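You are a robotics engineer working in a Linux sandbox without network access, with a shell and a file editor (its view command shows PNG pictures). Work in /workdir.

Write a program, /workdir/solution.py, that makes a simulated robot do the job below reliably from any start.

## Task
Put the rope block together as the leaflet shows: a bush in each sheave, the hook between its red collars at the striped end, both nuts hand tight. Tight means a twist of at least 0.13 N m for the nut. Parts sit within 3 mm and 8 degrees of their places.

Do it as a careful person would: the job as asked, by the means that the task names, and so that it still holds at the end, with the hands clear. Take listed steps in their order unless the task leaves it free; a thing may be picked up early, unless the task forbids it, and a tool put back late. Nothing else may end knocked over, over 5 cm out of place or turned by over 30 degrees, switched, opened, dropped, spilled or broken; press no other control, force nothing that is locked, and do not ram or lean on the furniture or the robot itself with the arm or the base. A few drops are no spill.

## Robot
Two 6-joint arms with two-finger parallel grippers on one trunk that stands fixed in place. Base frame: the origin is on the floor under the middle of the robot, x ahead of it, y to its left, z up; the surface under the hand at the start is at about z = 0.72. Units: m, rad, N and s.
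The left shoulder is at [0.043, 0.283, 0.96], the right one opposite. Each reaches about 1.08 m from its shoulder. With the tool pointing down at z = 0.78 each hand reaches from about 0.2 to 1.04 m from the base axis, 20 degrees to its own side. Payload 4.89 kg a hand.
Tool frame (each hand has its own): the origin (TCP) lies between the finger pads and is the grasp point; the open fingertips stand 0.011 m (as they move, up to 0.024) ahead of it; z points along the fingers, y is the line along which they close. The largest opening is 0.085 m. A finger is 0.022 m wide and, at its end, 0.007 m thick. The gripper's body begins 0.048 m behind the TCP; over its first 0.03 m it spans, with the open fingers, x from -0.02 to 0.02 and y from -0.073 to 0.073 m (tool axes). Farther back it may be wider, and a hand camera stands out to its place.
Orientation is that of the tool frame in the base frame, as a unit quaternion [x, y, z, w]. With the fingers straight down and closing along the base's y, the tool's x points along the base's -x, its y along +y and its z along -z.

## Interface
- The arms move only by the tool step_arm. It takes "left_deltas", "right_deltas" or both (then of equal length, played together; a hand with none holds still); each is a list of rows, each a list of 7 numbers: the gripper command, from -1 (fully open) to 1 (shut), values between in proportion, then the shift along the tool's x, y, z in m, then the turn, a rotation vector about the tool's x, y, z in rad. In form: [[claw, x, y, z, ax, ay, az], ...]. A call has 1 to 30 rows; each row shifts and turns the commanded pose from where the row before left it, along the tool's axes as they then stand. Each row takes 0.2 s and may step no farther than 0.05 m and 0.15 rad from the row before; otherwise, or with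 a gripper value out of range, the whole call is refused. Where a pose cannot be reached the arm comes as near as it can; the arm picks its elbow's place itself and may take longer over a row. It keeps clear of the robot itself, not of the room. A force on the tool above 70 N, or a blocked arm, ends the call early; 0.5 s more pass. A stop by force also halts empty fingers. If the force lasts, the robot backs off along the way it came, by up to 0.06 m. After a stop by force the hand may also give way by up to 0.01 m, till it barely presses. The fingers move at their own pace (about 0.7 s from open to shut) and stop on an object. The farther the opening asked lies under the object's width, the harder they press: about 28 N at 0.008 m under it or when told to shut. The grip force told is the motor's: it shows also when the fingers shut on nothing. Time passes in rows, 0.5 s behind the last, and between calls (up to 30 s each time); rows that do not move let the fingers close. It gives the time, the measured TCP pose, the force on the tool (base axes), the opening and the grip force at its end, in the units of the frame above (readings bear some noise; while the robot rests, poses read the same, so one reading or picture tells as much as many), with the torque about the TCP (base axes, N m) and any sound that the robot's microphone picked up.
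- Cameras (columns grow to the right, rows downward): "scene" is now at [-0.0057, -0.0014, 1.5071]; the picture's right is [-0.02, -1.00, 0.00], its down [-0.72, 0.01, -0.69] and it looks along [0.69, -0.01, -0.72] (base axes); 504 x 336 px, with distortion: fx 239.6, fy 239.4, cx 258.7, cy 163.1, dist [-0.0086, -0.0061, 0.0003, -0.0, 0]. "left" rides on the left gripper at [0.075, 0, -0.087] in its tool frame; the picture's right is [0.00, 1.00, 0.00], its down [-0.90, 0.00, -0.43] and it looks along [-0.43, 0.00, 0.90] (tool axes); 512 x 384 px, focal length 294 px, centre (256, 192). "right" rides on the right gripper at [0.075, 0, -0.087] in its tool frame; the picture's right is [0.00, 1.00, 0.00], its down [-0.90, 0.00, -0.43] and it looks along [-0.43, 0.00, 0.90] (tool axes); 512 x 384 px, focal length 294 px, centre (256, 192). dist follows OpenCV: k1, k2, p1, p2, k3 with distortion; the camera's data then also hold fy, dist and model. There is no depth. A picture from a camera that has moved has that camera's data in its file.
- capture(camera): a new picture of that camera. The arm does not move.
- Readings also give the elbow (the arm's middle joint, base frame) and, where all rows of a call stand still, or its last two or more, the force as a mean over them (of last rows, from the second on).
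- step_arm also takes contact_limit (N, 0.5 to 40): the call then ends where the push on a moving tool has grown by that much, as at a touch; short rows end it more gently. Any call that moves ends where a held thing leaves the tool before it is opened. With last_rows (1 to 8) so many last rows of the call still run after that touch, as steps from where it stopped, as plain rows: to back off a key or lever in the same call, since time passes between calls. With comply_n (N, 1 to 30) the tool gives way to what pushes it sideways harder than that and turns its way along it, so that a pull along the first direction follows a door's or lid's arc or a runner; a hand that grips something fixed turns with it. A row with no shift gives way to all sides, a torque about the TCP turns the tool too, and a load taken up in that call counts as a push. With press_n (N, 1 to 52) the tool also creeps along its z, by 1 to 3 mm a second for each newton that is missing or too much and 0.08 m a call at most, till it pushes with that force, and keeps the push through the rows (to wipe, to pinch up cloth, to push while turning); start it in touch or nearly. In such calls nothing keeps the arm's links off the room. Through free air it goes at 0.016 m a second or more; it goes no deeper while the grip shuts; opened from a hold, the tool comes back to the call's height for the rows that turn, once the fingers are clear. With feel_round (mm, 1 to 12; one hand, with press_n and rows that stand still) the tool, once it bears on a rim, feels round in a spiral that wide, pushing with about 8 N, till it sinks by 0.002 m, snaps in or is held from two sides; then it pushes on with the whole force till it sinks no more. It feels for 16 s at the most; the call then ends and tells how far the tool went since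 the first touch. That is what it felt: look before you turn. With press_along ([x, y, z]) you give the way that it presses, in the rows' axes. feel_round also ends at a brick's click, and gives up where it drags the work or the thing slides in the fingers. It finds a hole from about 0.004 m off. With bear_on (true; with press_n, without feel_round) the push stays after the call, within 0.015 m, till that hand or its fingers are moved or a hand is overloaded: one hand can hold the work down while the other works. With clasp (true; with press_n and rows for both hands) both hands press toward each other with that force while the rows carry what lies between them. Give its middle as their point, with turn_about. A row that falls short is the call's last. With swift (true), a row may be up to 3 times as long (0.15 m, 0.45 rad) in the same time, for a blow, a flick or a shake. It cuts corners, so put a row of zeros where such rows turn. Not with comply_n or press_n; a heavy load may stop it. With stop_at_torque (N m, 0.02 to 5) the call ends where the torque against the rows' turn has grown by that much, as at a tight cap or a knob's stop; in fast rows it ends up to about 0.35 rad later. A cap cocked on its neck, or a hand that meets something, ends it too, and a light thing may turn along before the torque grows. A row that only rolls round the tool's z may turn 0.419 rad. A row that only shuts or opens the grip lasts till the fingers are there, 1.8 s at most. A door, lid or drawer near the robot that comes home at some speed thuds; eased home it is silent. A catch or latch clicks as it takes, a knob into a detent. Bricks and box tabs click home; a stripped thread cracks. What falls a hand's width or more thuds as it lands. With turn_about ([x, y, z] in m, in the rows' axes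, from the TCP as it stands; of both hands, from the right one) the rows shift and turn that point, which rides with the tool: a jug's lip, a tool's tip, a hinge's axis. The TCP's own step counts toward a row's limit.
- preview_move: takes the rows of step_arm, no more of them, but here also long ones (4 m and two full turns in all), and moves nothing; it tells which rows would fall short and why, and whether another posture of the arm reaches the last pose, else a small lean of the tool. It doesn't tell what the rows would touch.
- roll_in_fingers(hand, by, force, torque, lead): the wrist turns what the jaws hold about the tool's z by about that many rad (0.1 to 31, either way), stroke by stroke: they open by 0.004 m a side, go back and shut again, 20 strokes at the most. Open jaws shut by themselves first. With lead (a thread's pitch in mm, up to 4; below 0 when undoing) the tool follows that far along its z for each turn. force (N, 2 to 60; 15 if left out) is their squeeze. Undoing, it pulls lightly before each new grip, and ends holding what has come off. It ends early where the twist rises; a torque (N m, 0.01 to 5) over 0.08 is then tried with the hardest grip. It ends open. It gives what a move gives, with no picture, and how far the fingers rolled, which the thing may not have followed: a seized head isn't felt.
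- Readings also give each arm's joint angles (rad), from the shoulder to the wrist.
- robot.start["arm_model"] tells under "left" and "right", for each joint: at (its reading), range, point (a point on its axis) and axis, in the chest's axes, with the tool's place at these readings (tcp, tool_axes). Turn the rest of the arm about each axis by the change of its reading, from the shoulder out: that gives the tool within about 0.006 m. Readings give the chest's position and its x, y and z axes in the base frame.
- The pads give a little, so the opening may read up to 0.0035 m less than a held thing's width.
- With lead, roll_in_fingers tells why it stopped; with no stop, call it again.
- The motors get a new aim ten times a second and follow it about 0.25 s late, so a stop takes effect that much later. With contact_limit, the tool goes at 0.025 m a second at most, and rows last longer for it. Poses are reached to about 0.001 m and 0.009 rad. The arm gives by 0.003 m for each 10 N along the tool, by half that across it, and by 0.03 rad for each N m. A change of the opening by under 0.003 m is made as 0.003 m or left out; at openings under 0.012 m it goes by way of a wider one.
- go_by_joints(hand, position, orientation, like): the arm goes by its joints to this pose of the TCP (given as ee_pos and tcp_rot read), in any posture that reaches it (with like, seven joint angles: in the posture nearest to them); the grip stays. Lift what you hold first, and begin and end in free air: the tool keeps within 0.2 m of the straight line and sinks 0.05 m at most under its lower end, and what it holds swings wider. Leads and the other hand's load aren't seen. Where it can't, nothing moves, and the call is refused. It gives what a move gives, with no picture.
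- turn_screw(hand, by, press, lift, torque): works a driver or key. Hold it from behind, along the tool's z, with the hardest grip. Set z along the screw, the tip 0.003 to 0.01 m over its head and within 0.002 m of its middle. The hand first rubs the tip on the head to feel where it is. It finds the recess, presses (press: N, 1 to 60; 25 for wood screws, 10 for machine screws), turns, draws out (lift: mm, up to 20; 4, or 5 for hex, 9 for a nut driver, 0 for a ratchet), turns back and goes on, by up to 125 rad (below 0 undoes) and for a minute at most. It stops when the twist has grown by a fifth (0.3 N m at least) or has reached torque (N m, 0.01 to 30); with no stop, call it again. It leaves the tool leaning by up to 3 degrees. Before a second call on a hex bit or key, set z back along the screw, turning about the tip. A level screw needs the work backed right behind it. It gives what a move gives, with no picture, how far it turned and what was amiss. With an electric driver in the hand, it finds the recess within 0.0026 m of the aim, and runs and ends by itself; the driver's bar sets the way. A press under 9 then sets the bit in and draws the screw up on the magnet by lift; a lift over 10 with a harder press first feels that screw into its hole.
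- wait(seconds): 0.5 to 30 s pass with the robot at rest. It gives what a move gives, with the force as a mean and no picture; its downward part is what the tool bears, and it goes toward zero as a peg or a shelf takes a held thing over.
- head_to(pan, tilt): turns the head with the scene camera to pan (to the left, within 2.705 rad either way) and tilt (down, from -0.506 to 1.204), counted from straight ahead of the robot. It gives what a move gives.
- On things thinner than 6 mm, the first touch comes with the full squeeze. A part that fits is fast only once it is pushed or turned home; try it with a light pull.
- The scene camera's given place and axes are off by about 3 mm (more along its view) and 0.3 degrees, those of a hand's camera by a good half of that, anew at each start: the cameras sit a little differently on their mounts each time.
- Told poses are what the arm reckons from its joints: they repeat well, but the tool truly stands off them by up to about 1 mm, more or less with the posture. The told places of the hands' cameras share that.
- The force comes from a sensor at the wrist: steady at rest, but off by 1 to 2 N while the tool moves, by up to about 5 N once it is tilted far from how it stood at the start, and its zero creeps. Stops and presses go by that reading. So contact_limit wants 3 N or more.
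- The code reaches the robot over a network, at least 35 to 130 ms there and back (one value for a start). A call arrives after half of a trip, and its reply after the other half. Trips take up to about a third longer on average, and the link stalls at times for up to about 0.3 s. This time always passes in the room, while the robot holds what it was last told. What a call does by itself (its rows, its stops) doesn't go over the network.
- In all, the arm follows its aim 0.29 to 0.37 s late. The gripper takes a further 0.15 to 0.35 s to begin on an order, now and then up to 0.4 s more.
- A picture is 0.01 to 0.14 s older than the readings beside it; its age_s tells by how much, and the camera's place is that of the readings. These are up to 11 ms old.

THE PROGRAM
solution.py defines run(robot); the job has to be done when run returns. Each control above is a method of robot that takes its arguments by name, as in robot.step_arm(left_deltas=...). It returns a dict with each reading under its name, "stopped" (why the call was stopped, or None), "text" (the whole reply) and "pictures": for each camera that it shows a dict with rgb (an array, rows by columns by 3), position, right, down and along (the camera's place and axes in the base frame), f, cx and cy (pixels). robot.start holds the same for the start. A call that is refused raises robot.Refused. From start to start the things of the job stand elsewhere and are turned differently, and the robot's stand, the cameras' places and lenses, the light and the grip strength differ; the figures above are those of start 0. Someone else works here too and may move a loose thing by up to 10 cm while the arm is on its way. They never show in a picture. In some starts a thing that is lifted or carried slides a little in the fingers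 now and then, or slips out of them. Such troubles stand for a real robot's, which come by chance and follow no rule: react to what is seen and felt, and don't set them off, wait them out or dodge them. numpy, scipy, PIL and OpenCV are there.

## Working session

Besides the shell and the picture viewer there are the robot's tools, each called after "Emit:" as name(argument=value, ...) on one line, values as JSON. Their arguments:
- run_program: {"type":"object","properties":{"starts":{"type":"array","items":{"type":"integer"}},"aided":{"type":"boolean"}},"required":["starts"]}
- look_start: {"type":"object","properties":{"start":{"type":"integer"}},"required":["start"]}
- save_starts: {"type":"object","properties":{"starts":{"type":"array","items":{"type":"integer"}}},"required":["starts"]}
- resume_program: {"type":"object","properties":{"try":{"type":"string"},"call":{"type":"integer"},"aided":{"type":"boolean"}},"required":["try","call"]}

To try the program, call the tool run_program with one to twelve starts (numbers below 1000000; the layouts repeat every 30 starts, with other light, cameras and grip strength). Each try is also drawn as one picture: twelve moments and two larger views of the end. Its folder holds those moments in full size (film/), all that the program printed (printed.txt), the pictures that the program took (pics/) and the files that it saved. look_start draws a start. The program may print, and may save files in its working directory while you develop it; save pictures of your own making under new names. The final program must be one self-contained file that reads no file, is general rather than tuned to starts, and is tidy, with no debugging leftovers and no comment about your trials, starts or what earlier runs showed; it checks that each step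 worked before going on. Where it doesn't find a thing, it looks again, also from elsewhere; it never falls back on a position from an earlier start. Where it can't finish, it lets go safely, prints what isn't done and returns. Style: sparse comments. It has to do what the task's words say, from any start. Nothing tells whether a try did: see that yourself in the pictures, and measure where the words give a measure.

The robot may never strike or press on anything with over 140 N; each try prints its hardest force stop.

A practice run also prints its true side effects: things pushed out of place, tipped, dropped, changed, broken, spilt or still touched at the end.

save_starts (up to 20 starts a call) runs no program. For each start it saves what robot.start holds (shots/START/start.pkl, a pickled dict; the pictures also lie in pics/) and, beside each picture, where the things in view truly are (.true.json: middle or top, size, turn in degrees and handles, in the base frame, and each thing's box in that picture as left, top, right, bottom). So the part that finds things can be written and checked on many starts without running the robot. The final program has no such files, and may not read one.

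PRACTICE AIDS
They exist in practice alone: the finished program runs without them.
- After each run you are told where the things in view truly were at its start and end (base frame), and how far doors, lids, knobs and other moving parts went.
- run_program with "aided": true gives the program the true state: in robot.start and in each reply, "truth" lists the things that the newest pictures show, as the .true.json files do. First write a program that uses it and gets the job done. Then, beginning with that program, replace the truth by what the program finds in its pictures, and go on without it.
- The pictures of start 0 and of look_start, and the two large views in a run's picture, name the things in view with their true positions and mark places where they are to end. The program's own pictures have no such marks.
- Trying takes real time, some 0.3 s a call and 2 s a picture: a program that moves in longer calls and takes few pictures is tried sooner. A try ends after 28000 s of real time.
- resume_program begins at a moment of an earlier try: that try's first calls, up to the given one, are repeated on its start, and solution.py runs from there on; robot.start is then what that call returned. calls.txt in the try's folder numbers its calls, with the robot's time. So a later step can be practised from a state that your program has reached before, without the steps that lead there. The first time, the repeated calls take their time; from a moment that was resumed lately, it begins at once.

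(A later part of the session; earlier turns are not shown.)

```bash
cd /workdir/dev && sed -n 1,370p p4_task.py
```

```text
# ---------------------------------------------------------------- the table

KINDS = (FRONT, PLATE, SHEAVE, HOOK, COLLAR, BUSH, SPACER, NUT)


class Part:
    def __init__(self, shape, T, score=1.0, distance=1.0):
        self.shape, self.T, self.score, self.distance = shape, T, score, distance

    @classmethod
    def seen(cls, fit):
        return cls(fit.shape, fit.T, fit.match * fit.seen * min(1.0, fit.colour() / 0.7),
                   np.linalg.norm(fit.T[:3, 3] - fit.view.eye) / fit.seen)

    def update(self, new):
        self.score = max(self.score, new.score)
        if new.distance < 1.25 * self.distance or apart(new.T, self.T) > 0.012:
            turned = yaw_of(new.T) - yaw_of(self.T)
            back = wrap(turned, self.shape.period) - turned if self.shape.period else -turned
            self.T, self.distance = new.T @ pose(yaw=back), new.distance

    def outline(self):
        return carry(self.T, level(self.shape.around, 0))


class Bench:
    """What is known of the table: loose parts, the rest, bare wood, and the leaflet behind."""

    CELL = 0.005
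    X, Y = np.arange(0.35, 1.2, CELL), np.arange(-0.75, 0.75, CELL)

    def __init__(self):
        self.parts, self.rest = [], None
        self.cells = np.dstack(np.meshgrid(self.X, self.Y, indexing='ij'))
        self.bare = np.zeros(self.cells.shape[:2], bool)
        self.front = np.full(len(self.Y), 0.9)

    def map(self, view):
        pixels = view.project(np.dstack([self.cells, np.full(self.bare.shape, view.table)]))
        self.bare |= sample(view.colours['table'], pixels) > 0.6
        bare = ndimage.binary_opening(self.bare, iterations=2)
        labels, _ = ndimage.label(~bare & (self.X[:, None] > 0.85))
        behind = np.isin(labels, labels[-1][labels[-1] > 0])
        behind = ndimage.binary_opening(np.pad(behind, 6, 'edge'), np.ones((9, 9)))[6:-6, 6:-6]
        self.front = ndimage.minimum_filter1d(self.X[np.where(behind.any(0), behind.argmax(0), -1)], 5)

    def note(self, view, fits, others=()):
        """Takes in the parts found in a view, and forgets those that have plainly gone."""
        for old in list(self.parts):
            if not any(overlap(old, fit) for fit in fits) and view.edges(old.shape, old.T, others)[2] > 0.9:
                seen = view.share(old.shape.colour, old.shape.face, old.shape.height / 2, old.T, others)
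                if seen is not None and seen < 0.15:
                    self.parts.remove(old)
        for new in map(Part.seen, fits):
            rivals = [old for old in self.parts if overlap(old, new)]
            same = [old for old in rivals if old.shape is new.shape]
            if same:
                same[0].update(new)
            elif all(old.score < new.score for old in rivals):
                self.parts = [old for old in self.parts if old not in rivals] + [new]
        if self.rest:
            self.parts = [p for p in self.parts if p.shape in REST_UNDER or not overlap(p, self.rest)]

    def forget(self, part):
        self.parts = [p for p in self.parts if p is not part]

    def forget_under(self, things):
        self.parts = [p for p in self.parts if not any(overlap(p, Part(*thing)) for thing in things)]

    def place_rest(self, table):
        for shape, offset in REST_UNDER.items():
            for part in self.best(shape, 1):
                if self.rest is None and part.T[2, 3] > table + REST.height / 2:
                    self.rest = Part(REST, at_height(part.T @ offset, table))

    def best(self, shape, count):
        return sorted((p for p in self.parts if p.shape is shape), key=lambda p: -p.score)[:count]

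    def from_leaflet(self, points, table):
        front = np.interp(points[:, 1], self.Y, self.front)
        rise = points[:, 2] - table
        return np.maximum(0.94 * (front + 0.3 * rise - points[:, 0]), rise - 0.275).min()


def distance_to(things, points):
    return min([1.0] + [shape.distance(carry(inv(T), points)).min() for shape, T in things])


# ---------------------------------------------------------------- getting about and looking

class Site:
    """The two hands over the table, and the block as far as it is built."""

    def __init__(self, robot):
        self.rig, self.bench = Rig(robot), Bench()
        self.hands = self.rig.hands
        self.block, self.done = None, 0

    def seat(self, step):
        return self.block @ pose((step[1], 0, step[2]))

    def stack(self):
        return [(step[0], self.seat(step)) for step in STEPS[:self.done]]

    def built(self):
        return [] if self.block is None else [(BACK, self.block), *self.stack()]

    def obstacles(self, but=None):
        things = [p for p in self.bench.parts if p is not but]
        if self.bench.rest and not (but and but.shape in REST_UNDER):
            things.append(self.bench.rest)
        return [(p.shape, p.T) for p in things] + self.built()

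    def clearance(self, hand, tool, gap, things=()):
        points = carry(tool, hand_points(gap))
        near = [(shape, T) for shape, T in things if apart(T, tool) < 0.25]
        return min(self.bench.from_leaflet(points, hand.table), distance_to(near, points))

    def travel_height(self, hand):
        below = fingertips(0.02)
        if hand.load:
            below = max(below, Part(hand.load, hand.held).outline()[:, 2].max())
        return hand.table + 0.08 + below

    def travel(self, hand, goal):
        """Up, over everything on the table, and on to a pose; the other hand makes room."""
        for other in self.hands:
            if other is not hand:
                self.park(other)
        self.cross(hand, goal)

    def rise(self, hand):
        if hand.aim[2, 3] < self.travel_height(hand) - 3 * MM:
            hand.go(at_height(hand.aim, self.travel_height(hand)), 0.02)

    def cross(self, hand, goal):
        self.rise(hand)
        over = at_height(goal, max(goal[2, 3], self.travel_height(hand)))
        points = hand_points(hand.gap)
        if hand.load:
            points = np.vstack([points, Part(hand.load, hand.held).outline()])
        room = [self.bench.from_leaflet(carry(T, points), hand.table) for T in hand.between(hand.aim, over, 16)]
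        if min(room) < min(0.02, room[0] - 2 * MM, room[-1] - 2 * MM):
            for T in (hand.aim, over):
                if T[0, 3] > 0.76:
                    hand.go(shifted(T, (0.75 - T[0, 3], 0, 0)))
        hand.go(over)
        if over[2, 3] > goal[2, 3] + MM:
            hand.go(goal)

    def park(self, hand):
        place = tool_down((0.48, np.sign(hand.shoulder[1]) * 0.48, hand.table + 0.28))
        if np.linalg.norm((hand.aim - place)[:3, 3]) > 0.02:
            self.cross(hand, place)

    def vantage(self, hand, point, yaw, height, lean=0.0):
        """A free pose within reach from which the camera sees this point."""
        for slope in (-0.2, -0.1, 0.0, 0.1):
            goal = hand.facing(point, yaw, height, lean, slope)
            goal[2, 3] = max(goal[2, 3], self.travel_height(hand))
            if hand.spare(goal) > 0 and self.clearance(hand, goal, hand.gap) > 0.01:
                return goal
        return None

    def observe(self, hand):
        view = hand.look()
        shapes = KINDS if self.block is not None else (BACK, *KINDS)
        self.bench.note(view, detect_all(view, shapes, self.built()), self.built())
        self.bench.forget_under(self.built())
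        return view

    def survey(self, height, shift):
        """Looks over the whole table with both hands."""
        for hand, columns in zip(self.hands, ((0.42, 0.14), (-0.38, -0.12))):
            hand.open_to(hand.WIDEST)
            for x, y in ((0.56, columns[0]), (0.77, columns[0]), (0.77, columns[1]), (0.56, columns[1])):
                self.travel(hand, tool_down((x, y + shift, hand.table + height)))
                self.bench.map(self.observe(hand))
        self.bench.place_rest(self.hands[0].table)
        if self.block is None and self.bench.best(BACK, 1):
            self.block = self.bench.best(BACK, 1)[0].T
            self.bench.parts = [p for p in self.bench.parts if p.shape is not BACK]

    def needed(self, shape):
        return sum(step[0] is shape for step in STEPS[self.done:])

    def missing(self):
        lost = [shape for shape in KINDS if len(self.bench.best(shape, 9)) < self.needed(shape)]
        return lost + [BACK] * (self.block is None)

    def look_round(self, hand, point):
        """Looks at the table round a point from well above."""
        hand.open_to(hand.WIDEST)
        goal = self.vantage(hand, np.append(point[:2], hand.table), hand.bearing(point), 0.3)
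        if goal is not None:
            self.travel(hand, goal)
            return self.observe(hand)
        return None

    def find_parts(self, shape):
        for height, shift in ((0.28, 0.0), (0.22, 0.08), (0.22, -0.08)):
            if self.missing():
                self.survey(height, shift)
        if self.block is None:
            raise Trouble('the back cheek is not to be seen')
        if not self.bench.best(shape, 1):
            raise Trouble(f'no {shape.name} is to be seen')

    def fit_block(self, view, held=()):
        """Finds the back cheek near where it last stood."""
        start = pose((*self.block[:2, 3], view.table), yaw_of(self.block))
        for radius, spread in ((5 * MM, 0.03), (14 * MM, 0.2)):
            fit = settle(view, BACK, start, radius, [*self.stack(), *held], spread, lying_flat(0.6 * MM))
            if fit.match > 0.6 and fit.seen > 0.12:
                self.block = fit.T
                return fit
        return None

    def calibrate(self, hand):
        """Works out how the camera sits on the hand from several views of the back cheek."""
        hand.open_to(hand.WIDEST)
        fits = []
        for turn, lean, height in ((0, 0, 0.27), (-1.4, 0, 0.21), (0, 0.3, 0.24), (1.4, 0, 0.21), (0, -0.3, 0.2)):
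            middle = carry(self.block, BACK.middle)
            goal = self.vantage(hand, middle, hand.bearing(middle) + turn, height, lean)
            if goal is None:
                continue
            self.travel(hand, goal)
            view = hand.look()
            fit = self.fit_block(view) or self.spot_block(view)
            if fit and fit.seen > 0.4:
                fits = [f for f in fits if apart(f.T, fit.T) < 0.01] + [fit]
        if len(fits) < 3:
            return

        def unpack(v):
            block = fits[0].T @ pose(v[6:9] * (0.02, 0.02, 0), v[9] * 0.2)
            return (hand.mount @ pose(v[:3] * (1.5, 1.5, 2.5) * MM, turn=v[3:6] * 0.003),
                    at_height(block, hand.table + v[8] * 0.5 * MM))

        def misses(v):
            mount, block = unpack(v)
            out = [v]
            for fit, wobble in zip(fits, v[10:].reshape(-1, 3)):
                points, found, normals, trust = fit.pairs
                pixels = fit.view.project(carry(block, points), shifted(fit.view.told @ mount, wobble * 0.25 * MM))
                out.append(((pixels - found) * normals).sum(1) * trust)
            return np.concatenate(out)

        solved = least_squares(misses, np.zeros(10 + 3 * len(fits))).x
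        if np.abs(solved[10:]).max() < 5:
            hand.mount, self.block = unpack(solved)
            hand.table, hand.calibrated = self.block[2, 3], True

    def spot_block(self, view):
        """Finds the block by its colours, a hand's width or so from where it last stood."""
        things = [(shape, inv(self.block) @ T) for shape, T in self.built() if shape is not HOOK]
        pins = np.array([(x, 0, top - 3 * MM) for x, top in PIN_TOP.items() if x != AXLE])
        patches = [(pins, 'grey', 0.1), (level(BACK.around[:40], 0), 'blue', -0.5)]
        for i, (shape, T) in enumerate(things):
            faces = [(shape.face[:30], shape.colour, np.sqrt(shape.area / BACK.area))]
            if shape.stripe is not None:
                faces.append((shape.band, 'gold', 0.3))
            for xy, colour, weight in faces:
                points = carry(T, level(xy, shape.height))
                bare = np.ones(len(points), bool)
                for upper, U in things[i + 1:]:
                    bare &= upper.outside(carry(inv(U), points)[:, :2]) > 2 * MM
                if bare.any():
                    patches.append((points[bare], colour, weight * bare.mean()))
        old, self.block = self.block, by_colour(view, patches, self.block[:3, 3], 0.13)
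        fit = self.fit_block(view)
        if fit is None or (pin_share(view, fit.T) or 0.0) < 0.25:
            self.block = old
            return None
        self.bench.forget_under(self.built())
        return fit

    def find_block(self):
        middle = carry(self.block, BACK.middle)
        for turn, hand in itertools.product((0, 0.9, -0.9), self.nearest_first(middle)):
            goal = self.vantage(hand, middle, hand.bearing(middle) + turn, 0.33)
            if goal is not None:
                hand.open_to(hand.WIDEST)
                self.travel(hand, goal)
                view = hand.look()
                if self.fit_block(view) or self.spot_block(view):
                    return
        raise Trouble('the block is not to be seen')

    def nearest_first(self, point):
        return sorted(self.hands, key=lambda hand: np.linalg.norm((hand.aim[:3, 3] - point)[:2]))


# ---------------------------------------------------------------- the job

PITCH = 1.5 * MM
SNUG, TIGHT = 0.16, 0.22


class BlockMoved(Trouble):
    pass


def open_width(shape):
    return min(shape.pinch + 0.014, Hand.WIDEST)


def grip_on(shape, turn, on_table=True):
    """A tool pose that grips a part, in the part's frame."""
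    tips = {SHEAVE: 1.5, NUT: 3.0}.get(shape, 2.0)
    if shape in REST_UNDER:
        tips = 0.6 if on_table else -4.0
    return shape.handle @ tool_down((0, 0, tips * MM + fingertips(shape.pinch)), turn)


def at_yaw(seat, grip, yaw):
    """The tool pose of this yaw that puts a round part, so gripped, on its seat."""
    return seat @ pose(yaw=yaw - yaw_of(seat) - tool_yaw(grip)) @ grip


def on_flats(start, yaw):
    """The yaw at or just after start at which the jaws meet a nut's flats as they do at yaw."""
    return start + 0.1 - (start + 0.1 - yaw) % NUT.period


def mouths(step):
    """How high over its seat a part meets the ends of what it goes over."""
    shape, pin, height = step
    if shape is SHEAVE:
        return [BUSH.height]
    return [PIN_TOP[x] - height for x in ((PLAIN, AXLE) if shape in REST_UNDER else (pin,))]


class Job(Site):
    def __init__(self, robot):
        super().__init__(robot)
        self.begun, self.taken = False, None

    # -- choosing grips and places

    def grips(self, hand, part):
        """The tool poses in a part's frame by which this hand can take it, each with its merit."""
        shape, things = part.shape, self.obstacles(part)
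        for turn in np.arange(0, TURN - 0.01, min(shape.period, TURN / 2) or TURN / 24):
            grip = grip_on(shape, turn, part.T[2, 3] < hand.table + REST.height / 2)
            merit = self.ease(hand, part.T @ grip, shape, things)
            if merit is not None:
                yield grip, merit - turn * (shape is HOOK)

    def ease(self, hand, tool, shape, things=()):
        """How easy a pose is for a hand that is open round this part; None if it cannot be."""
        spare = min(hand.spare(tool), hand.spare(shifted(tool, 0.08 * UP)))
        room = self.clearance(hand, tool, open_width(shape), things) if spare > 0 else 0.0
        if room < 1.5 * MM:
            return None
        return min(room, 0.012) / 0.006 + min(spare, 0.04) / 0.04 - 0.3 * abs(hand.twist(tool))

    def setting(self, hand, step, grip):
        """The best tool pose that seats a part held in this grip, with its merit; or None."""
        shape, seat = step[0], self.seat(step)
        if shape.period == TURN:
            goals = [seat @ grip]
        elif shape is NUT:
            stroke = self.stroke(hand, seat @ grip)
            goals = [at_yaw(seat, grip, stroke[0])] if stroke else []
        else:
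            goals = [at_yaw(seat, grip, yaw_of(seat) + turn) for turn in (0, np.pi)]
        options = [(goal, merit) for goal in goals if (merit := self.ease(hand, goal, shape)) is not None]
        return max(options, key=lambda option: option[1], default=None)
```

```bash
cd /workdir/dev && sed -n 371,725p p4_task.py
```

```text
    def stroke(self, hand, tool):
        """The yaw at which the longest free turn of a nut begins, and its length."""
        place = tool[:3, 3]
        for sixths in (3, 2, 1):
            for middle in sorted(np.arange(-8, 9) * 0.25, key=abs):
                yaws = hand.bearing(place) + middle + np.linspace(0.5, -0.5, 9) * sixths * NUT.period
                if all(hand.spare(T) > 0 and self.clearance(hand, T, open_width(NUT)) > 6 * MM
                       for T in (tool_down(place, yaw) for yaw in yaws)):
                    return yaws[0], sixths * NUT.period
        return None

    def plan(self, step, parts):
        """The best hand, part and grip that lead straight to this step's seat."""
        plans = []
        for hand, part in itertools.product(self.hands, parts):
            grips = sorted(self.grips(hand, part), key=lambda option: -option[1])
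            for grip, merit in grips[:2 if part.shape.period == TURN else 1]:
                if setting := self.setting(hand, step, grip):
                    plans.append((merit + setting[1] + 3 * hand.calibrated, hand, part, grip))
        return max(plans, key=lambda plan: plan[0])[1:] if plans else None

    def free_places(self, hand, shape, grip, but=None):
        """Poses on the bare table where this hand can put a part down, the handiest first."""
        bench, things = self.bench, self.obstacles(but)
        if self.block is not None:
            things.append((HOOK, self.seat(HOOK_STEP)))
        bare = ndimage.distance_transform_edt(bench.bare) * bench.CELL
        cells = bench.cells[::6, ::6][bare[::6, ::6] > 0.04]
        cells = cells[(cells[:, 0] > 0.48) & (cells[:, 0] < 0.82) & (np.abs(cells[:, 1]) < 0.5)]
        for x, y in sorted(cells, key=lambda cell: np.hypot(cell[0] - 0.62, cell[1])):
            for turn in (0, 0.8, -0.8, 1.6, -1.6, 2.4, -2.4)[:7 if shape.period == TURN else 1]:
                spot = pose((x, y, hand.table), hand.bearing(np.array([x, y])) + turn - tool_yaw(grip))
                place = Part(shape, spot @ pose(-shape.middle))
                if (distance_to(things, place.outline()) > 0.025
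                        and self.ease(hand, place.T @ grip, shape, things) is not None):
                    yield place

    # -- taking a part and putting it down

    def refit(self, hand, view, part, least_colour=0.3):
        """Makes sure that a part still lies where it was seen."""
        z = hand.table + REST.height * (part.T[2, 3] > hand.table + REST.height / 2)
        slack = lying_flat(0.1 * MM if hand.calibrated else 2 * MM)
        fit = settle(view, part.shape, at_height(part.T, z), 7 * MM, self.built(), slack=slack)
        if fit.match < 0.5 or fit.colour() < least_colour:
            self.bench.forget(part)
            raise Trouble(f'the {part.shape.name} is not where it was')
        part.T = at_height(fit.T, z)
        return fit

    def take(self, hand, part, grip):
        shape = part.shape
        hand.open_to(hand.WIDEST)
        self.travel(hand, at_height(part.T @ grip, self.travel_height(hand)))
        self.refit(hand, self.observe(hand), part)
        if self.ease(hand, part.T @ grip, shape, self.obstacles(part)) is None:
            raise Trouble(f'there is no room for this grip on the {shape.name}')
        hand.open_to(open_width(shape))
        hand.reach_down(shifted(part.T @ grip, 0.024 * UP))
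        self.refit(hand, hand.look(), part)
        hand.reach_down(part.T @ grip)
        hand.close_on(shape)
        view = hand.look()
        hand.match = self.refit(hand, view, part, 0.0).match
        held = inv(view.tool) @ part.T
        if np.linalg.norm((held @ shape.handle)[:2, 3]) > 4 * MM:
            raise Trouble(f'the {shape.name} is not well between the fingers')
        self.bench.forget(part)
        hand.load, hand.held, self.taken = shape, held, part

    def put_down(self, hand, place):
        goal = place.T @ inv(hand.held)
        goal = tool_down(goal[:3, 3], tool_yaw(goal))
        self.travel(hand, at_height(goal, self.travel_height(hand)))
        hand.lower(goal[2, 3] + 0.016)
        hand.lower(goal[2, 3] - MM, 2 * MM)
        hand.let_go()
        self.bench.parts.append(place)
        self.rise(hand)

    def shift(self, parts, suits):
        """Carries one of these parts to a free place that suits."""
        options = [(merit, hand, part, grip) for hand in self.hands for part in parts
                   for grip, merit in sorted(self.grips(hand, part), key=lambda option: -option[1])[:2]]
        for _, hand, part, grip in sorted(options, key=lambda option: -option[0]):
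            for place in itertools.islice(self.free_places(hand, part.shape, grip, part), 60):
                if suits(place):
                    self.take(hand, part, grip)
                    return self.put_down(hand, place)
        raise Trouble(f'the {parts[0].shape.name} is out of reach')

    # -- putting it on

    def block_vantage(self, hand, goal):
        """The pose near a goal from which the hand sees most of the block."""
        best, best_merit = at_height(goal, self.travel_height(hand)), -np.inf
        for dx in (0, -0.025, 0.025, -0.05, 0.05, -0.075, -0.1):
            for dy in (0, -0.05, 0.05, -0.08, 0.08):
                T = at_height(goal @ pose((dx, dy, 0)), self.travel_height(hand) + 0.01)
                held = [(hand.load, T @ hand.held)] if hand.load else []
                if hand.spare(T) < 0 or self.clearance(hand, T, hand.gap) < 0.01:
                    continue
                merit = hand.would_see(T).edges(BACK, self.block, held)[2] - 2 * np.hypot(dx, 1.5 * dy)
                if merit > best_merit:
                    best, best_merit = T, merit
        return best

    def fit_load(self, hand, view):
        """Finds how the part lies in the fingers now."""
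        shape, start = hand.load, view.tool @ hand.held
        fit = settle(view, shape, start, 1.5 * MM, spread=0.02, slack=(MM, MM, 0.1 * MM, 0.005, 0.005, 0.02))
        if fit.match < hand.match - 0.2 or apart(fit.T, start) > MM:
            slack = 2 * MM, 2 * MM, 1.5 * MM, 0.02, 0.02, 0.05
            fit = max((settle(view, shape, shifted(start, -drop * MM * UP), 3 * MM, slack=slack)
                       for drop in (0, 2, 4)), key=lambda f: f.merit)
            if fit.match < 0.6 or start[2, 3] - fit.T[2, 3] > 3.5 * MM or tilt_of(fit.T) > 0.035:
                raise Trouble(f'the {shape.name} has slid in the fingers')
        hand.held = inv(view.tool) @ fit.T
        return fit

    def goal_for(self, hand, step):
        setting = self.setting(hand, step, inv(hand.held))
        if setting is None:
            raise Trouble(f'the {step[0].name} cannot be put on in this grip')
        goal = tool_down(setting[0][:3, 3], tool_yaw(setting[0]))
        return shifted(goal, (self.seat(step) - goal @ hand.held)[:3, 3])

    def line_up(self, hand, step):
        """Measures the held part against the block in one picture; gives the pose that seats it."""
        self.travel(hand, self.block_vantage(hand, self.goal_for(hand, step)))
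        view = hand.look()
        held = self.fit_load(hand, view)
        if not self.fit_block(view, [(held.shape, held.T)]):
            raise BlockMoved('the block is not where it was')
        return self.goal_for(hand, step)

    def enter(self, hand, z):
        """Gets the held part past the end of a pin, which it meets with the tool at the height z."""
        free = hand.rest()[2]
        for radius in (1.0, 1.5, 2.0, 2.5, 3.0, None):
            touched = hand.lower(z - 3 * MM, MM, 3.0)
            if not touched and hand.rest()[2] - free < 1.5:
                return True
            if radius is None or hand.tool[2, 3] > z + 3 * MM:
                return False
            hand.rub(radius * MM, 1.5 * MM * touched)

    def put_on(self, hand, step):
        shape = step[0]
        for _ in range(3):
            goal = self.line_up(hand, step)
            z = goal[2, 3]
            self.travel(hand, at_height(goal, self.travel_height(hand)))
            for i, mouth in enumerate(mouths(step)):
                if hand.lower(z + mouth + 3 * MM):
                    break
                if i == 0:
                    hand.home_in(goal, 0.06 * (shape.period == TURN))
                if not self.enter(hand, z + mouth):
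                    break
            else:
                if shape is NUT:
                    return hand.lower(z, MM, 3.0)
                hand.lower(z + 3 * MM, force=6.0)
                hand.lower(z - MM, MM)
                if hand.tool[2, 3] < z + 2 * MM:
                    return hand.let_go()
        raise Trouble(f'the {shape.name} does not go on')

    # -- parts that are on their pins

    def hold_for(self, step):
        """The hand that best reaches a part in its seat, and its tool pose there."""
        grips = [grip_on(step[0], turn, False) for turn in (0, np.pi)]
        options = [(setting[1] + 3 * hand.calibrated - 20 * apart(hand.aim, setting[0]), hand, setting[0])
                   for hand in self.hands for grip in grips if (setting := self.setting(hand, step, grip))]
        if not options:
            raise Trouble(f'the place of the {step[0].name} is out of reach')
        return max(options, key=lambda option: option[0])[1:]

    def on_pin(self, step):
        """The pose in which a picture shows this step's part on its pin; None if it does not."""
        shape = step[0]
        hand, tool = self.hold_for(step)
        self.rise(hand)
        hand.open_to(hand.WIDEST)
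        self.travel(hand, at_height(tool, self.travel_height(hand) + 0.02))
        view = hand.look()
        if not self.fit_block(view, [(shape, self.seat(step))]):
            raise BlockMoved('the block is not where it was')
        others = [thing for thing in self.built() if thing[0] is not HOOK or shape is not HOOK]
        if shape is HOOK:
            offsets = [pose(yaw=yaw) @ pose(turn=(0, droop, 0))
                       for yaw in np.arange(-0.8, 0.8, 0.025) for droop in (0, 0.085)]
        else:
            offsets = [pose(rise * UP, yaw) for rise in np.arange(0, 0.013, 0.002)
                       for yaw in (np.arange(6) * TURN / 36 if shape is NUT else [0.0])]
        start = search(view, shape, [self.seat(step) @ T for T in offsets], MM, others)
        fit = Fit(view, shape, start, (0.4 * MM, 0.4 * MM, 2 * MM, 0.03, 0.03, 0.1), others)
        return fit.T if fit.match > 0.55 and fit.colour() > 0.3 else None

    def take_hold(self, step, T):
        """Grips a part that is on its pin in the pose T."""
        shape = step[0]
        hand, tool = self.hold_for(step)
        if shape is NUT:
            yaw = on_flats(hand.heading(tool), tool_yaw(T @ grip_on(NUT, 0)))
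            tool = tool_down(T[:3, 3] + (tool - self.seat(step))[:3, 3], yaw)
        else:
            tool = T @ inv(self.seat(step)) @ tool
            tool = tool_down(tool[:3, 3], tool_yaw(tool))
        hand.open_to(open_width(shape))
        self.travel(hand, at_height(tool, self.travel_height(hand)))
        hand.reach_down(tool)
        hand.close_on(shape)
        return hand

    def screw_on(self, hand, step):
        """Runs the gripped nut down its pin stroke by stroke, till the wrist feels it tight."""
        seated = self.seat(step) @ grip_on(NUT, 0)
        start, stroke = self.stroke(hand, seated) or (hand.heading(hand.aim), NUT.period)
        place, hand.load = hand.aim[:3, 3].copy(), None
        for _ in range(int(55 / stroke)):
            hand.close_on(NUT)
            place[2] = max(place[2] - PITCH * stroke / TURN, seated[2, 3])
            pace = 0.07 if place[2] - seated[2, 3] < 2 * MM else 0.14
            stiff = hand.move(tool_down(place, start - stroke), turn_step=pace, stop_at_torque=0.14)
            hand.let_go()
            hand.go(tool_down(place, on_flats(start, hand.heading(hand.tool))))
            if stiff and self.tighten(hand):
                return hand.let_go()
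        raise Trouble('the nut does not get tight')

    def tighten(self, hand):
        """Turns a nut on in small steps; True once the wrist bears a steady twist."""
        free, twists = hand.rest()[5], [0.0] * 4
        hand.close_on(NUT)
        for _ in range(24):
            hand.follow([hand.aim @ pose(yaw=0.025)] * 4)
            twists.append(hand.reading('torque')[2] - free)
            if twists[-1] > TIGHT or min(twists[-4:]) > SNUG:
                return True
        return False

    def point_hook(self):
        """Swivels the hook back into line with the cheeks, should it have swung."""
        for _ in range(4):
            T = self.on_pin(HOOK_STEP)
            if T is None:
                break
            swing = wrap(yaw_of(T) - yaw_of(self.block))
            if abs(swing) < 0.05:
                return
            hand = self.take_hold(HOOK_STEP, T)
            eye = pose(T[:3, 3])
            hand.follow([eye @ pose(yaw=-s * swing) @ inv(eye) @ hand.aim for s in np.linspace(0, 1, 12)])
            hand.let_go()
        raise Trouble('the hook does not point along the block')

    # -- the steps in their order

    def in_the_way(self, part, step, goal):
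        thing = [(part.shape, part.T)]
        under = step[0] is HOOK and distance_to(thing, Part(HOOK, at_height(self.seat(step), 0)).outline()) < 0.01
        return under or distance_to(thing, carry(goal, hand_points(open_width(step[0])))) < 1.5 * MM

    def fetch(self, step):
        """Takes a part for this step, first moving what is out of reach or in the way."""
        shape = step[0]
        for _ in range(5):
            self.find_parts(shape)
            parts = self.bench.best(shape, self.needed(shape))
            plan = self.plan(step, parts)
            if plan is None:
                self.shift(parts, lambda place: self.plan(step, [place]))
                continue
            hand, part, grip = plan
            goal = self.setting(hand, step, grip)[0]
            blocking = [p for p in self.bench.parts if p is not part and self.in_the_way(p, step, goal)]
            if not blocking:
                self.take(hand, part, grip)
                return hand
            self.shift(blocking[:1], lambda place: not self.in_the_way(place, step, goal))
        raise Trouble(f'no {shape.name} can be fetched')

    def seated(self, step, T):
        return T is not None and T[2, 3] < self.seat(step)[2, 3] + 4 * MM and tilt_of(T) < 0.15

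    def do(self, step):
        """Carries out one step of the leaflet, from wherever an earlier go left it."""
        shape = step[0]
        T = self.on_pin(step) if self.begun else None
        if T is None:
            hand = self.fetch(step)
            self.begun = True
            self.put_on(hand, step)
        elif shape is NUT:
            hand = self.take_hold(step, T)
        elif not self.seated(step, T):
            hand = self.take_hold(step, T)
            hand.lower((self.seat(step) @ inv(T) @ hand.tool)[2, 3], MM, 8.0)
            hand.let_go()
        if shape is NUT:
            self.screw_on(hand, step)
        if not self.seated(step, self.on_pin(step)):
            raise Trouble(f'the {shape.name} is not in its place')
        self.done, self.begun = self.done + 1, False

    def free_hands(self):
        for hand in self.hands:
            if hand.load:
                self.put_down(hand, self.taken)
            hand.let_go()
            self.rise(hand)

    def recover(self, trouble):
        """Frees both hands and looks round where they were at work."""
        busy = [(hand, hand.aim[:3, 3].copy()) for hand in self.hands if hand.aim[2, 3] < hand.table + 0.2]
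        self.free_hands()
        if isinstance(trouble, BlockMoved):
            self.find_block()
        for hand, where in busy:
            if self.missing():
                self.look_round(hand, where)

    def persist(self, action, *arguments):
        """Does something, and after a mishap looks at the table and does it again."""
        trouble = None
        for _ in range(8):
            try:
                if trouble:
                    print(f'Looking again: {trouble}.')
                    self.recover(trouble)
                return action(*arguments)
            except Trouble as new:
                trouble = new
        raise trouble

    def get_ready(self):
        self.find_parts(STEPS[0][0])
        for hand in self.hands * 2:
            if not hand.calibrated:
                self.calibrate(hand)

    def work(self):
        self.persist(self.get_ready)
        for step in STEPS:
            self.persist(self.do, step)
        self.persist(self.point_hook)

    def stand_back(self):
        self.free_hands()
        for hand in self.hands:
            self.park(hand)
```

```bash
cd /workdir && grep -h "on_pin" runs/01[3-6]*/log.txt | grep -E "nut" | cut -c1-220 | head -30; echo; grep -h "on_pin" runs/016*/log.txt | awk '{print $4,$5,$6,$7,$8,$9}' | head -5; grep -h "on_pin" runs/016*/log.txt | sed -E 's/at \[.*off/off/' | cut -c1-160
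```

```text
[523 980s]   on_pin YES nut m0.97 s0.82 c1.00 at [654.  -14.4 765.6] 10.9 err [-1.  -0.5  0.1] tilt 0 dyaw -0.1 off [0.59 0.96 0.21] tilt 0.5 swing 9.7
[624 1262s]   on_pin YES nut m0.83 s0.85 c1.00 at [768.4 -13.7 768. ] 13.5 err [-0.6 -1.7  2.5] tilt 0 dyaw 0.5 off [-0.12 -0.43  2.3 ] tilt 0.3 swing 14.8
[554 991s]   on_pin YES nut m0.95 s0.82 c1.00 at [ 715.7 -124.9  768.3] 50.7 err [ 0.7 -1.   2.8] tilt 0 dyaw 0.7 off [ 0.11 -0.15  2.03] tilt 1.0 swing 36.5
[647 1253s]   on_pin YES nut m0.92 s0.83 c1.00 at [829.4 -97.7 768.3] 54.6 err [ 0.4 -0.8  2.8] tilt 0 dyaw -0.4 off [ 0.06 -0.16  2.27] tilt 1.1 swing 41.7

YES collar m0.91 s0.80 c1.00 at
YES spacer m0.94 s0.79 c0.93 at
YES bush m0.91 s0.78 c1.00 at
YES sheave m0.95 s0.88 c0.97 at
YES middle plate m0.99 s0.89 c1.00
[69 118s]   on_pin YES collar m0.91 s0.80 c1.00 off [-0.59 -0.5   2.55] tilt 0.7 swing 0.0
[98 163s]   on_pin YES spacer m0.94 s0.79 c0.93 off [ 0.03 -0.2  -0.75] tilt 0.3 swing -0.0
[123 202s]   on_pin YES bush m0.91 s0.78 c1.00 off [-0.5   0.23  1.34] tilt 1.2 swing 0.0
[152 247s]   on_pin YES sheave m0.95 s0.88 c0.97 off [-0.19  0.72 -0.05] tilt 0.7 swing 0.0
[183 299s]   on_pin YES middle plate m0.99 s0.89 c1.00 off [0.03 0.4  0.45] tilt 0.2 swing 0.1
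[218 367s]   on_pin NO hook m0.17 s0.89 c0.00 off [ 1.4  -1.15  0.15] tilt 5.0 swing -18.5
[247 416s]   on_pin YES hook m0.90 s0.89 c0.99 off [-0.96 -0.27  1.18] tilt 4.8 swing 0.8
[272 455s]   on_pin YES collar m0.70 s0.79 c1.00 off [-0.04 -0.07  0.93] tilt 1.6 swing -0.0
[303 504s]   on_pin YES spacer m0.90 s0.78 c1.00 off [0.18 0.16 2.67] tilt 1.0 swing -0.0
[331 546s]   on_pin YES bush m0.94 s0.81 c1.00 off [ 0.01 -0.09  0.63] tilt 0.9 swing -0.0
[360 595s]   on_pin YES sheave m0.89 s0.91 c0.97 off [-1.01 -0.44  1.23] tilt 0.5 swing -0.0
[395 656s]   on_pin NO front cheek m0.33 s0.87 c0.03 off [-1.13 -0.76 -2.47] tilt 1.4 swing 0.4
[432 717s]   on_pin YES front cheek m0.96 s0.87 c1.00 off [-0.34  0.2   1.37] tilt 1.0 swing 0.0
[523 980s]   on_pin YES nut m0.97 s0.82 c1.00 off [0.59 0.96 0.21] tilt 0.5 swing 9.7
[624 1262s]   on_pin YES nut m0.83 s0.85 c1.00 off [-0.12 -0.43  2.3 ] tilt 0.3 swing 14.8
[626 1264s]   on_pin YES hook m1.00 s0.54 c0.99 off [ 0.16  0.35 -0.42] tilt 0.8 swing 4.7
[636 1282s]   on_pin YES hook m0.99 s0.55 c1.00 off [ 0.1  -0.13 -0.22] tilt 0.5 swing 4.5
[646 1299s]   on_pin YES hook m0.99 s0.54 c0.99 off [-0.27 -0.66  0.75] tilt 0.2 swing 4.4
[656 1317s]   on_pin YES hook m0.99 s0.54 c0.99 off [-0.29 -0.69  0.48] tilt 0.2 swing 4.3
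[666 1334s]   on_pin YES hook m0.99 s0.54 c0.99 off [-0.31 -1.14  0.62] tilt 0.2 swing 4.2
[676 1352s]   on_pin YES hook m0.99 s0.54 c0.99 off [-0.3  -1.16  0.47] tilt 0.3 swing 4.1
[686 1370s]   on_pin YES hook m0.99 s0.54 c0.99 off [-0.23 -1.17  0.52] tilt 0.3 swing 4.1
[696 1388s]   on_pin YES hook m1.00 s0.54 c0.99 off [-0.23 -0.35  0.3 ] tilt 0.6 swing 3.2
[706 1405s]   on_pin YES hook m1.00 s0.54 c0.99 off [-0.27 -0.3   0.25] tilt 0.5 swing 2.9
[716 1423s]   on_pin YES hook m0.99 s0.55 c1.00 off [ 0.06 -0.14 -0.34] tilt 0.5 swing 2.8
[66 116s]   on_pin YES collar m0.88 s0.81 c1.00 off [-1.04  0.2   3.09] tilt 1.4 swing 0.0
[98 165s]   on_pin YES spacer m0.85 s0.80 c0.66 off [-1.05 -0.32  4.26] tilt 0.5 swing 0.0
[102 169s]   on_pin YES spacer m0.80 s0.79 c0.67 off [-1.06 -0.32  4.23] tilt 0.6 swing -0.0
[112 185s]   on_pin YES spacer m0.85 s0.68 c0.71 off [ 0.81 -0.1  -1.  ] tilt 0.3 swing -0.0
[135 217s]   on_pin YES bush m0.86 s0.80 c0.99 off [-1.31 -0.3   3.56] tilt 2.3 swing 0.0
[161 255s]   on_pin YES sheave m0.87 s0.88 c1.00 off [-0.28  0.64  0.44] tilt 0.6 swing 0.0
[198 315s]   on_pin YES middle plate m0.98 s0.88 c1.00 off [ 0.32 -0.07  0.31] tilt 0.3 swing -0.3
[224 356s]   on_pin YES hook m0.89 s0.88 c0.99 off [-0.78 -0.1   0.68] tilt 4.5 swing -0.4
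[250 395s]   on_pin YES collar m0.61 s0.77 c1.00 off [ 0.58  0.53 -1.19] tilt 0.9 swing 0.0
[292 461s]   on_pin YES spacer m0.76 s0.76 c0.97 off [ 0.78 -0.26  1.1 ] tilt 1.6 swing 0.0
[324 510s]   on_pin YES bush m0.82 s0.80 c0.99 off [0.28 0.09 0.05] tilt 1.7 swing -0.0
[355 559s]   on_pin YES sheave m0.84 s0.92 c1.00 off [-0.65 -0.51  0.31] tilt 0.2 swing 0.0
[372 588s]   on_pin NO front cheek m0.27 s0.87 c0.04 off [-0.22 -1.16 -0.94] tilt 1.0 swing 0.1
[406 645s]   on_pin NO front cheek m0.27 s0.87 c0.04 off [-0.29 -1.07 -1.21] tilt 1.0 swing -0.1
[418 665s]   on_pin NO front cheek m0.28 s0.87 c0.03 off [-0.29  1.24  0.43] tilt 1.4 swing -0.8
[455 724s]   on_pin YES front cheek m0.98 s0.87 c1.00 off [-0.16 -0.07  1.19] tilt 1.1 swing -0.2
[554 991s]   on_pin YES nut m0.95 s0.82 c1.00 off [ 0.11 -0.15  2.03] tilt 1.0 swing 36.5
[647 1253s]   on_pin YES nut m0.92 s0.83 c1.00 off [ 0.06 -0.16  2.27] tilt 1.1 swing 41.7
[649 1255s]   on_pin YES hook m0.93 s0.53 c0.99 off [-0.79 -0.89 -0.12] tilt 0.2 swing -0.2
```

```bash
cd /workdir && grep -n -E "stroke|twist|rest|=== step 1[12]" runs/016_start0/log.txt | sed -n '/step 11/,$p' | cut -c1-200 | head -80; ls runs | tail; ls runs/016_start0 | head -20; nproc; free -g; df -h . | tail -1
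```

```text
304:[432 717s] === step 11 nut
305:[432 717s] take nut left [ 592. -258.  720.] twist 4 spare 0.048
317:[448 742s]   rest [ 0.2   0.4   0.   -0.06  0.03  0.02] z 809.9
319:[450 746s]   rest [ 0.4   0.4  -0.5  -0.01  0.05  0.02] z 804.5
321:[452 752s]   stroke None z 801.4 yaw -116 [-3.4, 0.8, -2.6] [-0.09, -0.03, 0.04] 0.0167
322:[456 768s]   stroke None z 801.9 yaw -116 [0.9, -0.1, -2.8] [-0.01, 0.05, 0.0] 0.0167
323:[460 782s]   stroke None z 801.7 yaw -116 [-0.4, 0.8, 4.6] [0.0, 0.05, 0.03] 0.0167
324:[464 798s]   stroke None z 799.6 yaw -116 [0.5, 0.3, -2.9] [-0.08, -0.03, 0.0] 0.0167
325:[468 814s]   stroke None z 799.4 yaw -116 [0.0, 0.3, -2.8] [-0.07, -0.07, 0.02] 0.0167
326:[472 829s]   stroke None z 799.2 yaw -116 [-0.6, 0.4, 2.6] [0.01, -0.04, 0.03] 0.0167
327:[476 844s]   stroke None z 797.1 yaw -116 [0.2, -0.1, -2.1] [-0.02, -0.02, 0.01] 0.0167
328:[480 860s]   stroke None z 797.3 yaw -116 [-0.1, 0.2, -2.9] [-0.06, -0.07, 0.01] 0.0167
329:[484 875s]   stroke None z 797.5 yaw -116 [-0.9, 1.1, 4.6] [-0.08, -0.06, 0.01] 0.0167
330:[489 896s]   stroke None z 794.8 yaw -115 [-0.2, 0.2, -3.2] [-0.02, 0.01, 0.04] 0.0167
331:[494 917s]   stroke None z 795.1 yaw -116 [0.2, -0.1, -2.6] [-0.03, -0.05, 0.01] 0.0167
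332:[499 938s]   stroke None z 794.8 yaw -116 [-0.4, 1.1, -2.7] [-0.03, -0.05, 0.1] 0.0167
334:[503 950s]   stroke stopped in row 4 (left hand): the torque z 795.5 yaw 55 [0.2, -0.2, -0.5] [0.04, 0.0, -0.09] 0.0167
335:[506 954s]   rest [ 0.    0.6   0.   -0.09 -0.01  0.  ] z 793.6
336:[508 957s]   twist 0.08 yaw 53.7 0.0167
337:[509 959s]   twist 0.1 yaw 52.3 0.0167
338:[510 960s]   twist 0.12 yaw 50.9 0.0167
339:[511 962s]   twist 0.14 yaw 49.5 0.017
340:[512 964s]   twist 0.1 yaw 48.2 0.017
341:[513 965s]   twist 0.15 yaw 46.5 0.017
342:[514 967s]   twist 0.14 yaw 45.2 0.017
343:[515 968s]   twist 0.22 yaw 43.9 0.017
344:[516 970s]   twist 0.19 yaw 42.3 0.017
345:[517 972s]   twist 0.17 yaw 41.0 0.017
346:[518 973s]   twist 0.22 yaw 39.6 0.017
349:[523 980s] === step 12 nut
350:[523 980s] take nut left [ 580. -168.  720.] twist 19 spare 0.126
362:[542 1011s]   rest [-0.5   0.4  -0.2  -0.05 -0.08  0.02] z 809.2
366:[546 1020s]   rest [ 0.    0.3  -0.5  -0.05 -0.02  0.02] z 804.0
368:[548 1027s]   stroke None z 800.6 yaw -112 [-0.6, 0.2, -3.3] [-0.03, 0.01, 0.04] 0.0167
369:[552 1042s]   stroke None z 801.1 yaw -112 [-0.1, 0.6, -1.5] [-0.11, -0.11, -0.01] 0.0167
370:[556 1057s]   stroke None z 800.8 yaw -112 [-0.6, 0.8, 4.1] [-0.04, -0.02, 0.04] 0.0167
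371:[560 1072s]   stroke None z 798.2 yaw -112 [0.2, 0.0, -2.4] [0.0, 0.0, 0.02] 0.017
372:[564 1088s]   stroke None z 798.8 yaw -112 [-0.1, 1.6, -2.8] [-0.03, -0.11, 0.0] 0.0167
373:[568 1103s]   stroke None z 798.5 yaw -112 [0.1, 0.3, 2.7] [0.0, 0.02, 0.02] 0.0167
374:[572 1118s]   stroke None z 796.5 yaw -112 [-0.1, 0.0, -2.7] [-0.04, -0.05, 0.03] 0.0167
375:[576 1134s]   stroke None z 796.6 yaw -112 [-0.7, -0.1, -2.2] [-0.04, -0.13, 0.01] 0.0167
376:[581 1155s]   stroke None z 796.7 yaw -112 [-0.3, 0.3, -0.2] [-0.04, -0.08, 0.02] 0.0167
377:[586 1174s]   stroke None z 796.7 yaw -112 [-0.3, 0.3, 0.4] [0.0, -0.04, 0.02] 0.0167
378:[591 1195s]   stroke None z 796.5 yaw -112 [-0.2, 0.0, -2.2] [-0.02, -0.06, 0.01] 0.0167
379:[596 1216s]   stroke None z 796.7 yaw -112 [-2.2, 2.0, 7.3] [-0.08, 0.03, 0.1] 0.0167
381:[600 1226s]   stroke stopped in row 3 (left hand): the torque z 792.7 yaw 61 [-0.3, 0.7, -0.2] [-0.08, -0.03, -0.1] 0.0167
382:[603 1230s]   rest [-0.2   0.2  -0.2  -0.03 -0.03  0.02] z 793.5
383:[605 1233s]   twist 0.08 yaw 60.0 0.0167
384:[606 1235s]   twist 0.08 yaw 58.6 0.017
385:[607 1236s]   twist 0.09 yaw 57.2 0.017
386:[608 1238s]   twist 0.08 yaw 55.8 0.017
387:[609 1240s]   twist 0.15 yaw 54.3 0.017
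388:[610 1241s]   twist 0.1 yaw 52.9 0.017
389:[611 1243s]   twist 0.14 yaw 51.6 0.017
390:[612 1244s]   twist 0.23 yaw 50.2 0.017
391:[613 1246s]   twist 0.17 yaw 48.7 0.017
392:[614 1248s]   twist 0.19 yaw 47.3 0.017
393:[615 1249s]   twist 0.15 yaw 46.1 0.017
394:[616 1251s]   twist 0.2 yaw 44.7 0.017
395:[617 1252s]   twist 0.24 yaw 42.9 0.017
396:[618 1254s]   twist 0.19 yaw 41.7 0.017
397:[619 1256s]   twist 0.22 yaw 40.1 0.017
011_start0
012_start0
013_start0
013_start11
013_start17
013_start22
014_start0
015_start0
016_start0
016_start22
calls.txt
film
film.png
log.txt
pics
printed.txt
s0040.pkl
s0069.pkl
s0098.pkl
s0123.pkl
s0152.pkl
s0183.pkl
s0215.pkl
s0247.pkl
s0272.pkl
s0303.pkl
s0331.pkl
s0360.pkl
s0392.pkl
s0432.pkl
2
               total        used        free      shared  buff/cache   available
Mem:               3           0           3           0           0           3
Swap:              0           0           0
/dev/vda        252G  2.3G   79G   3% /
```

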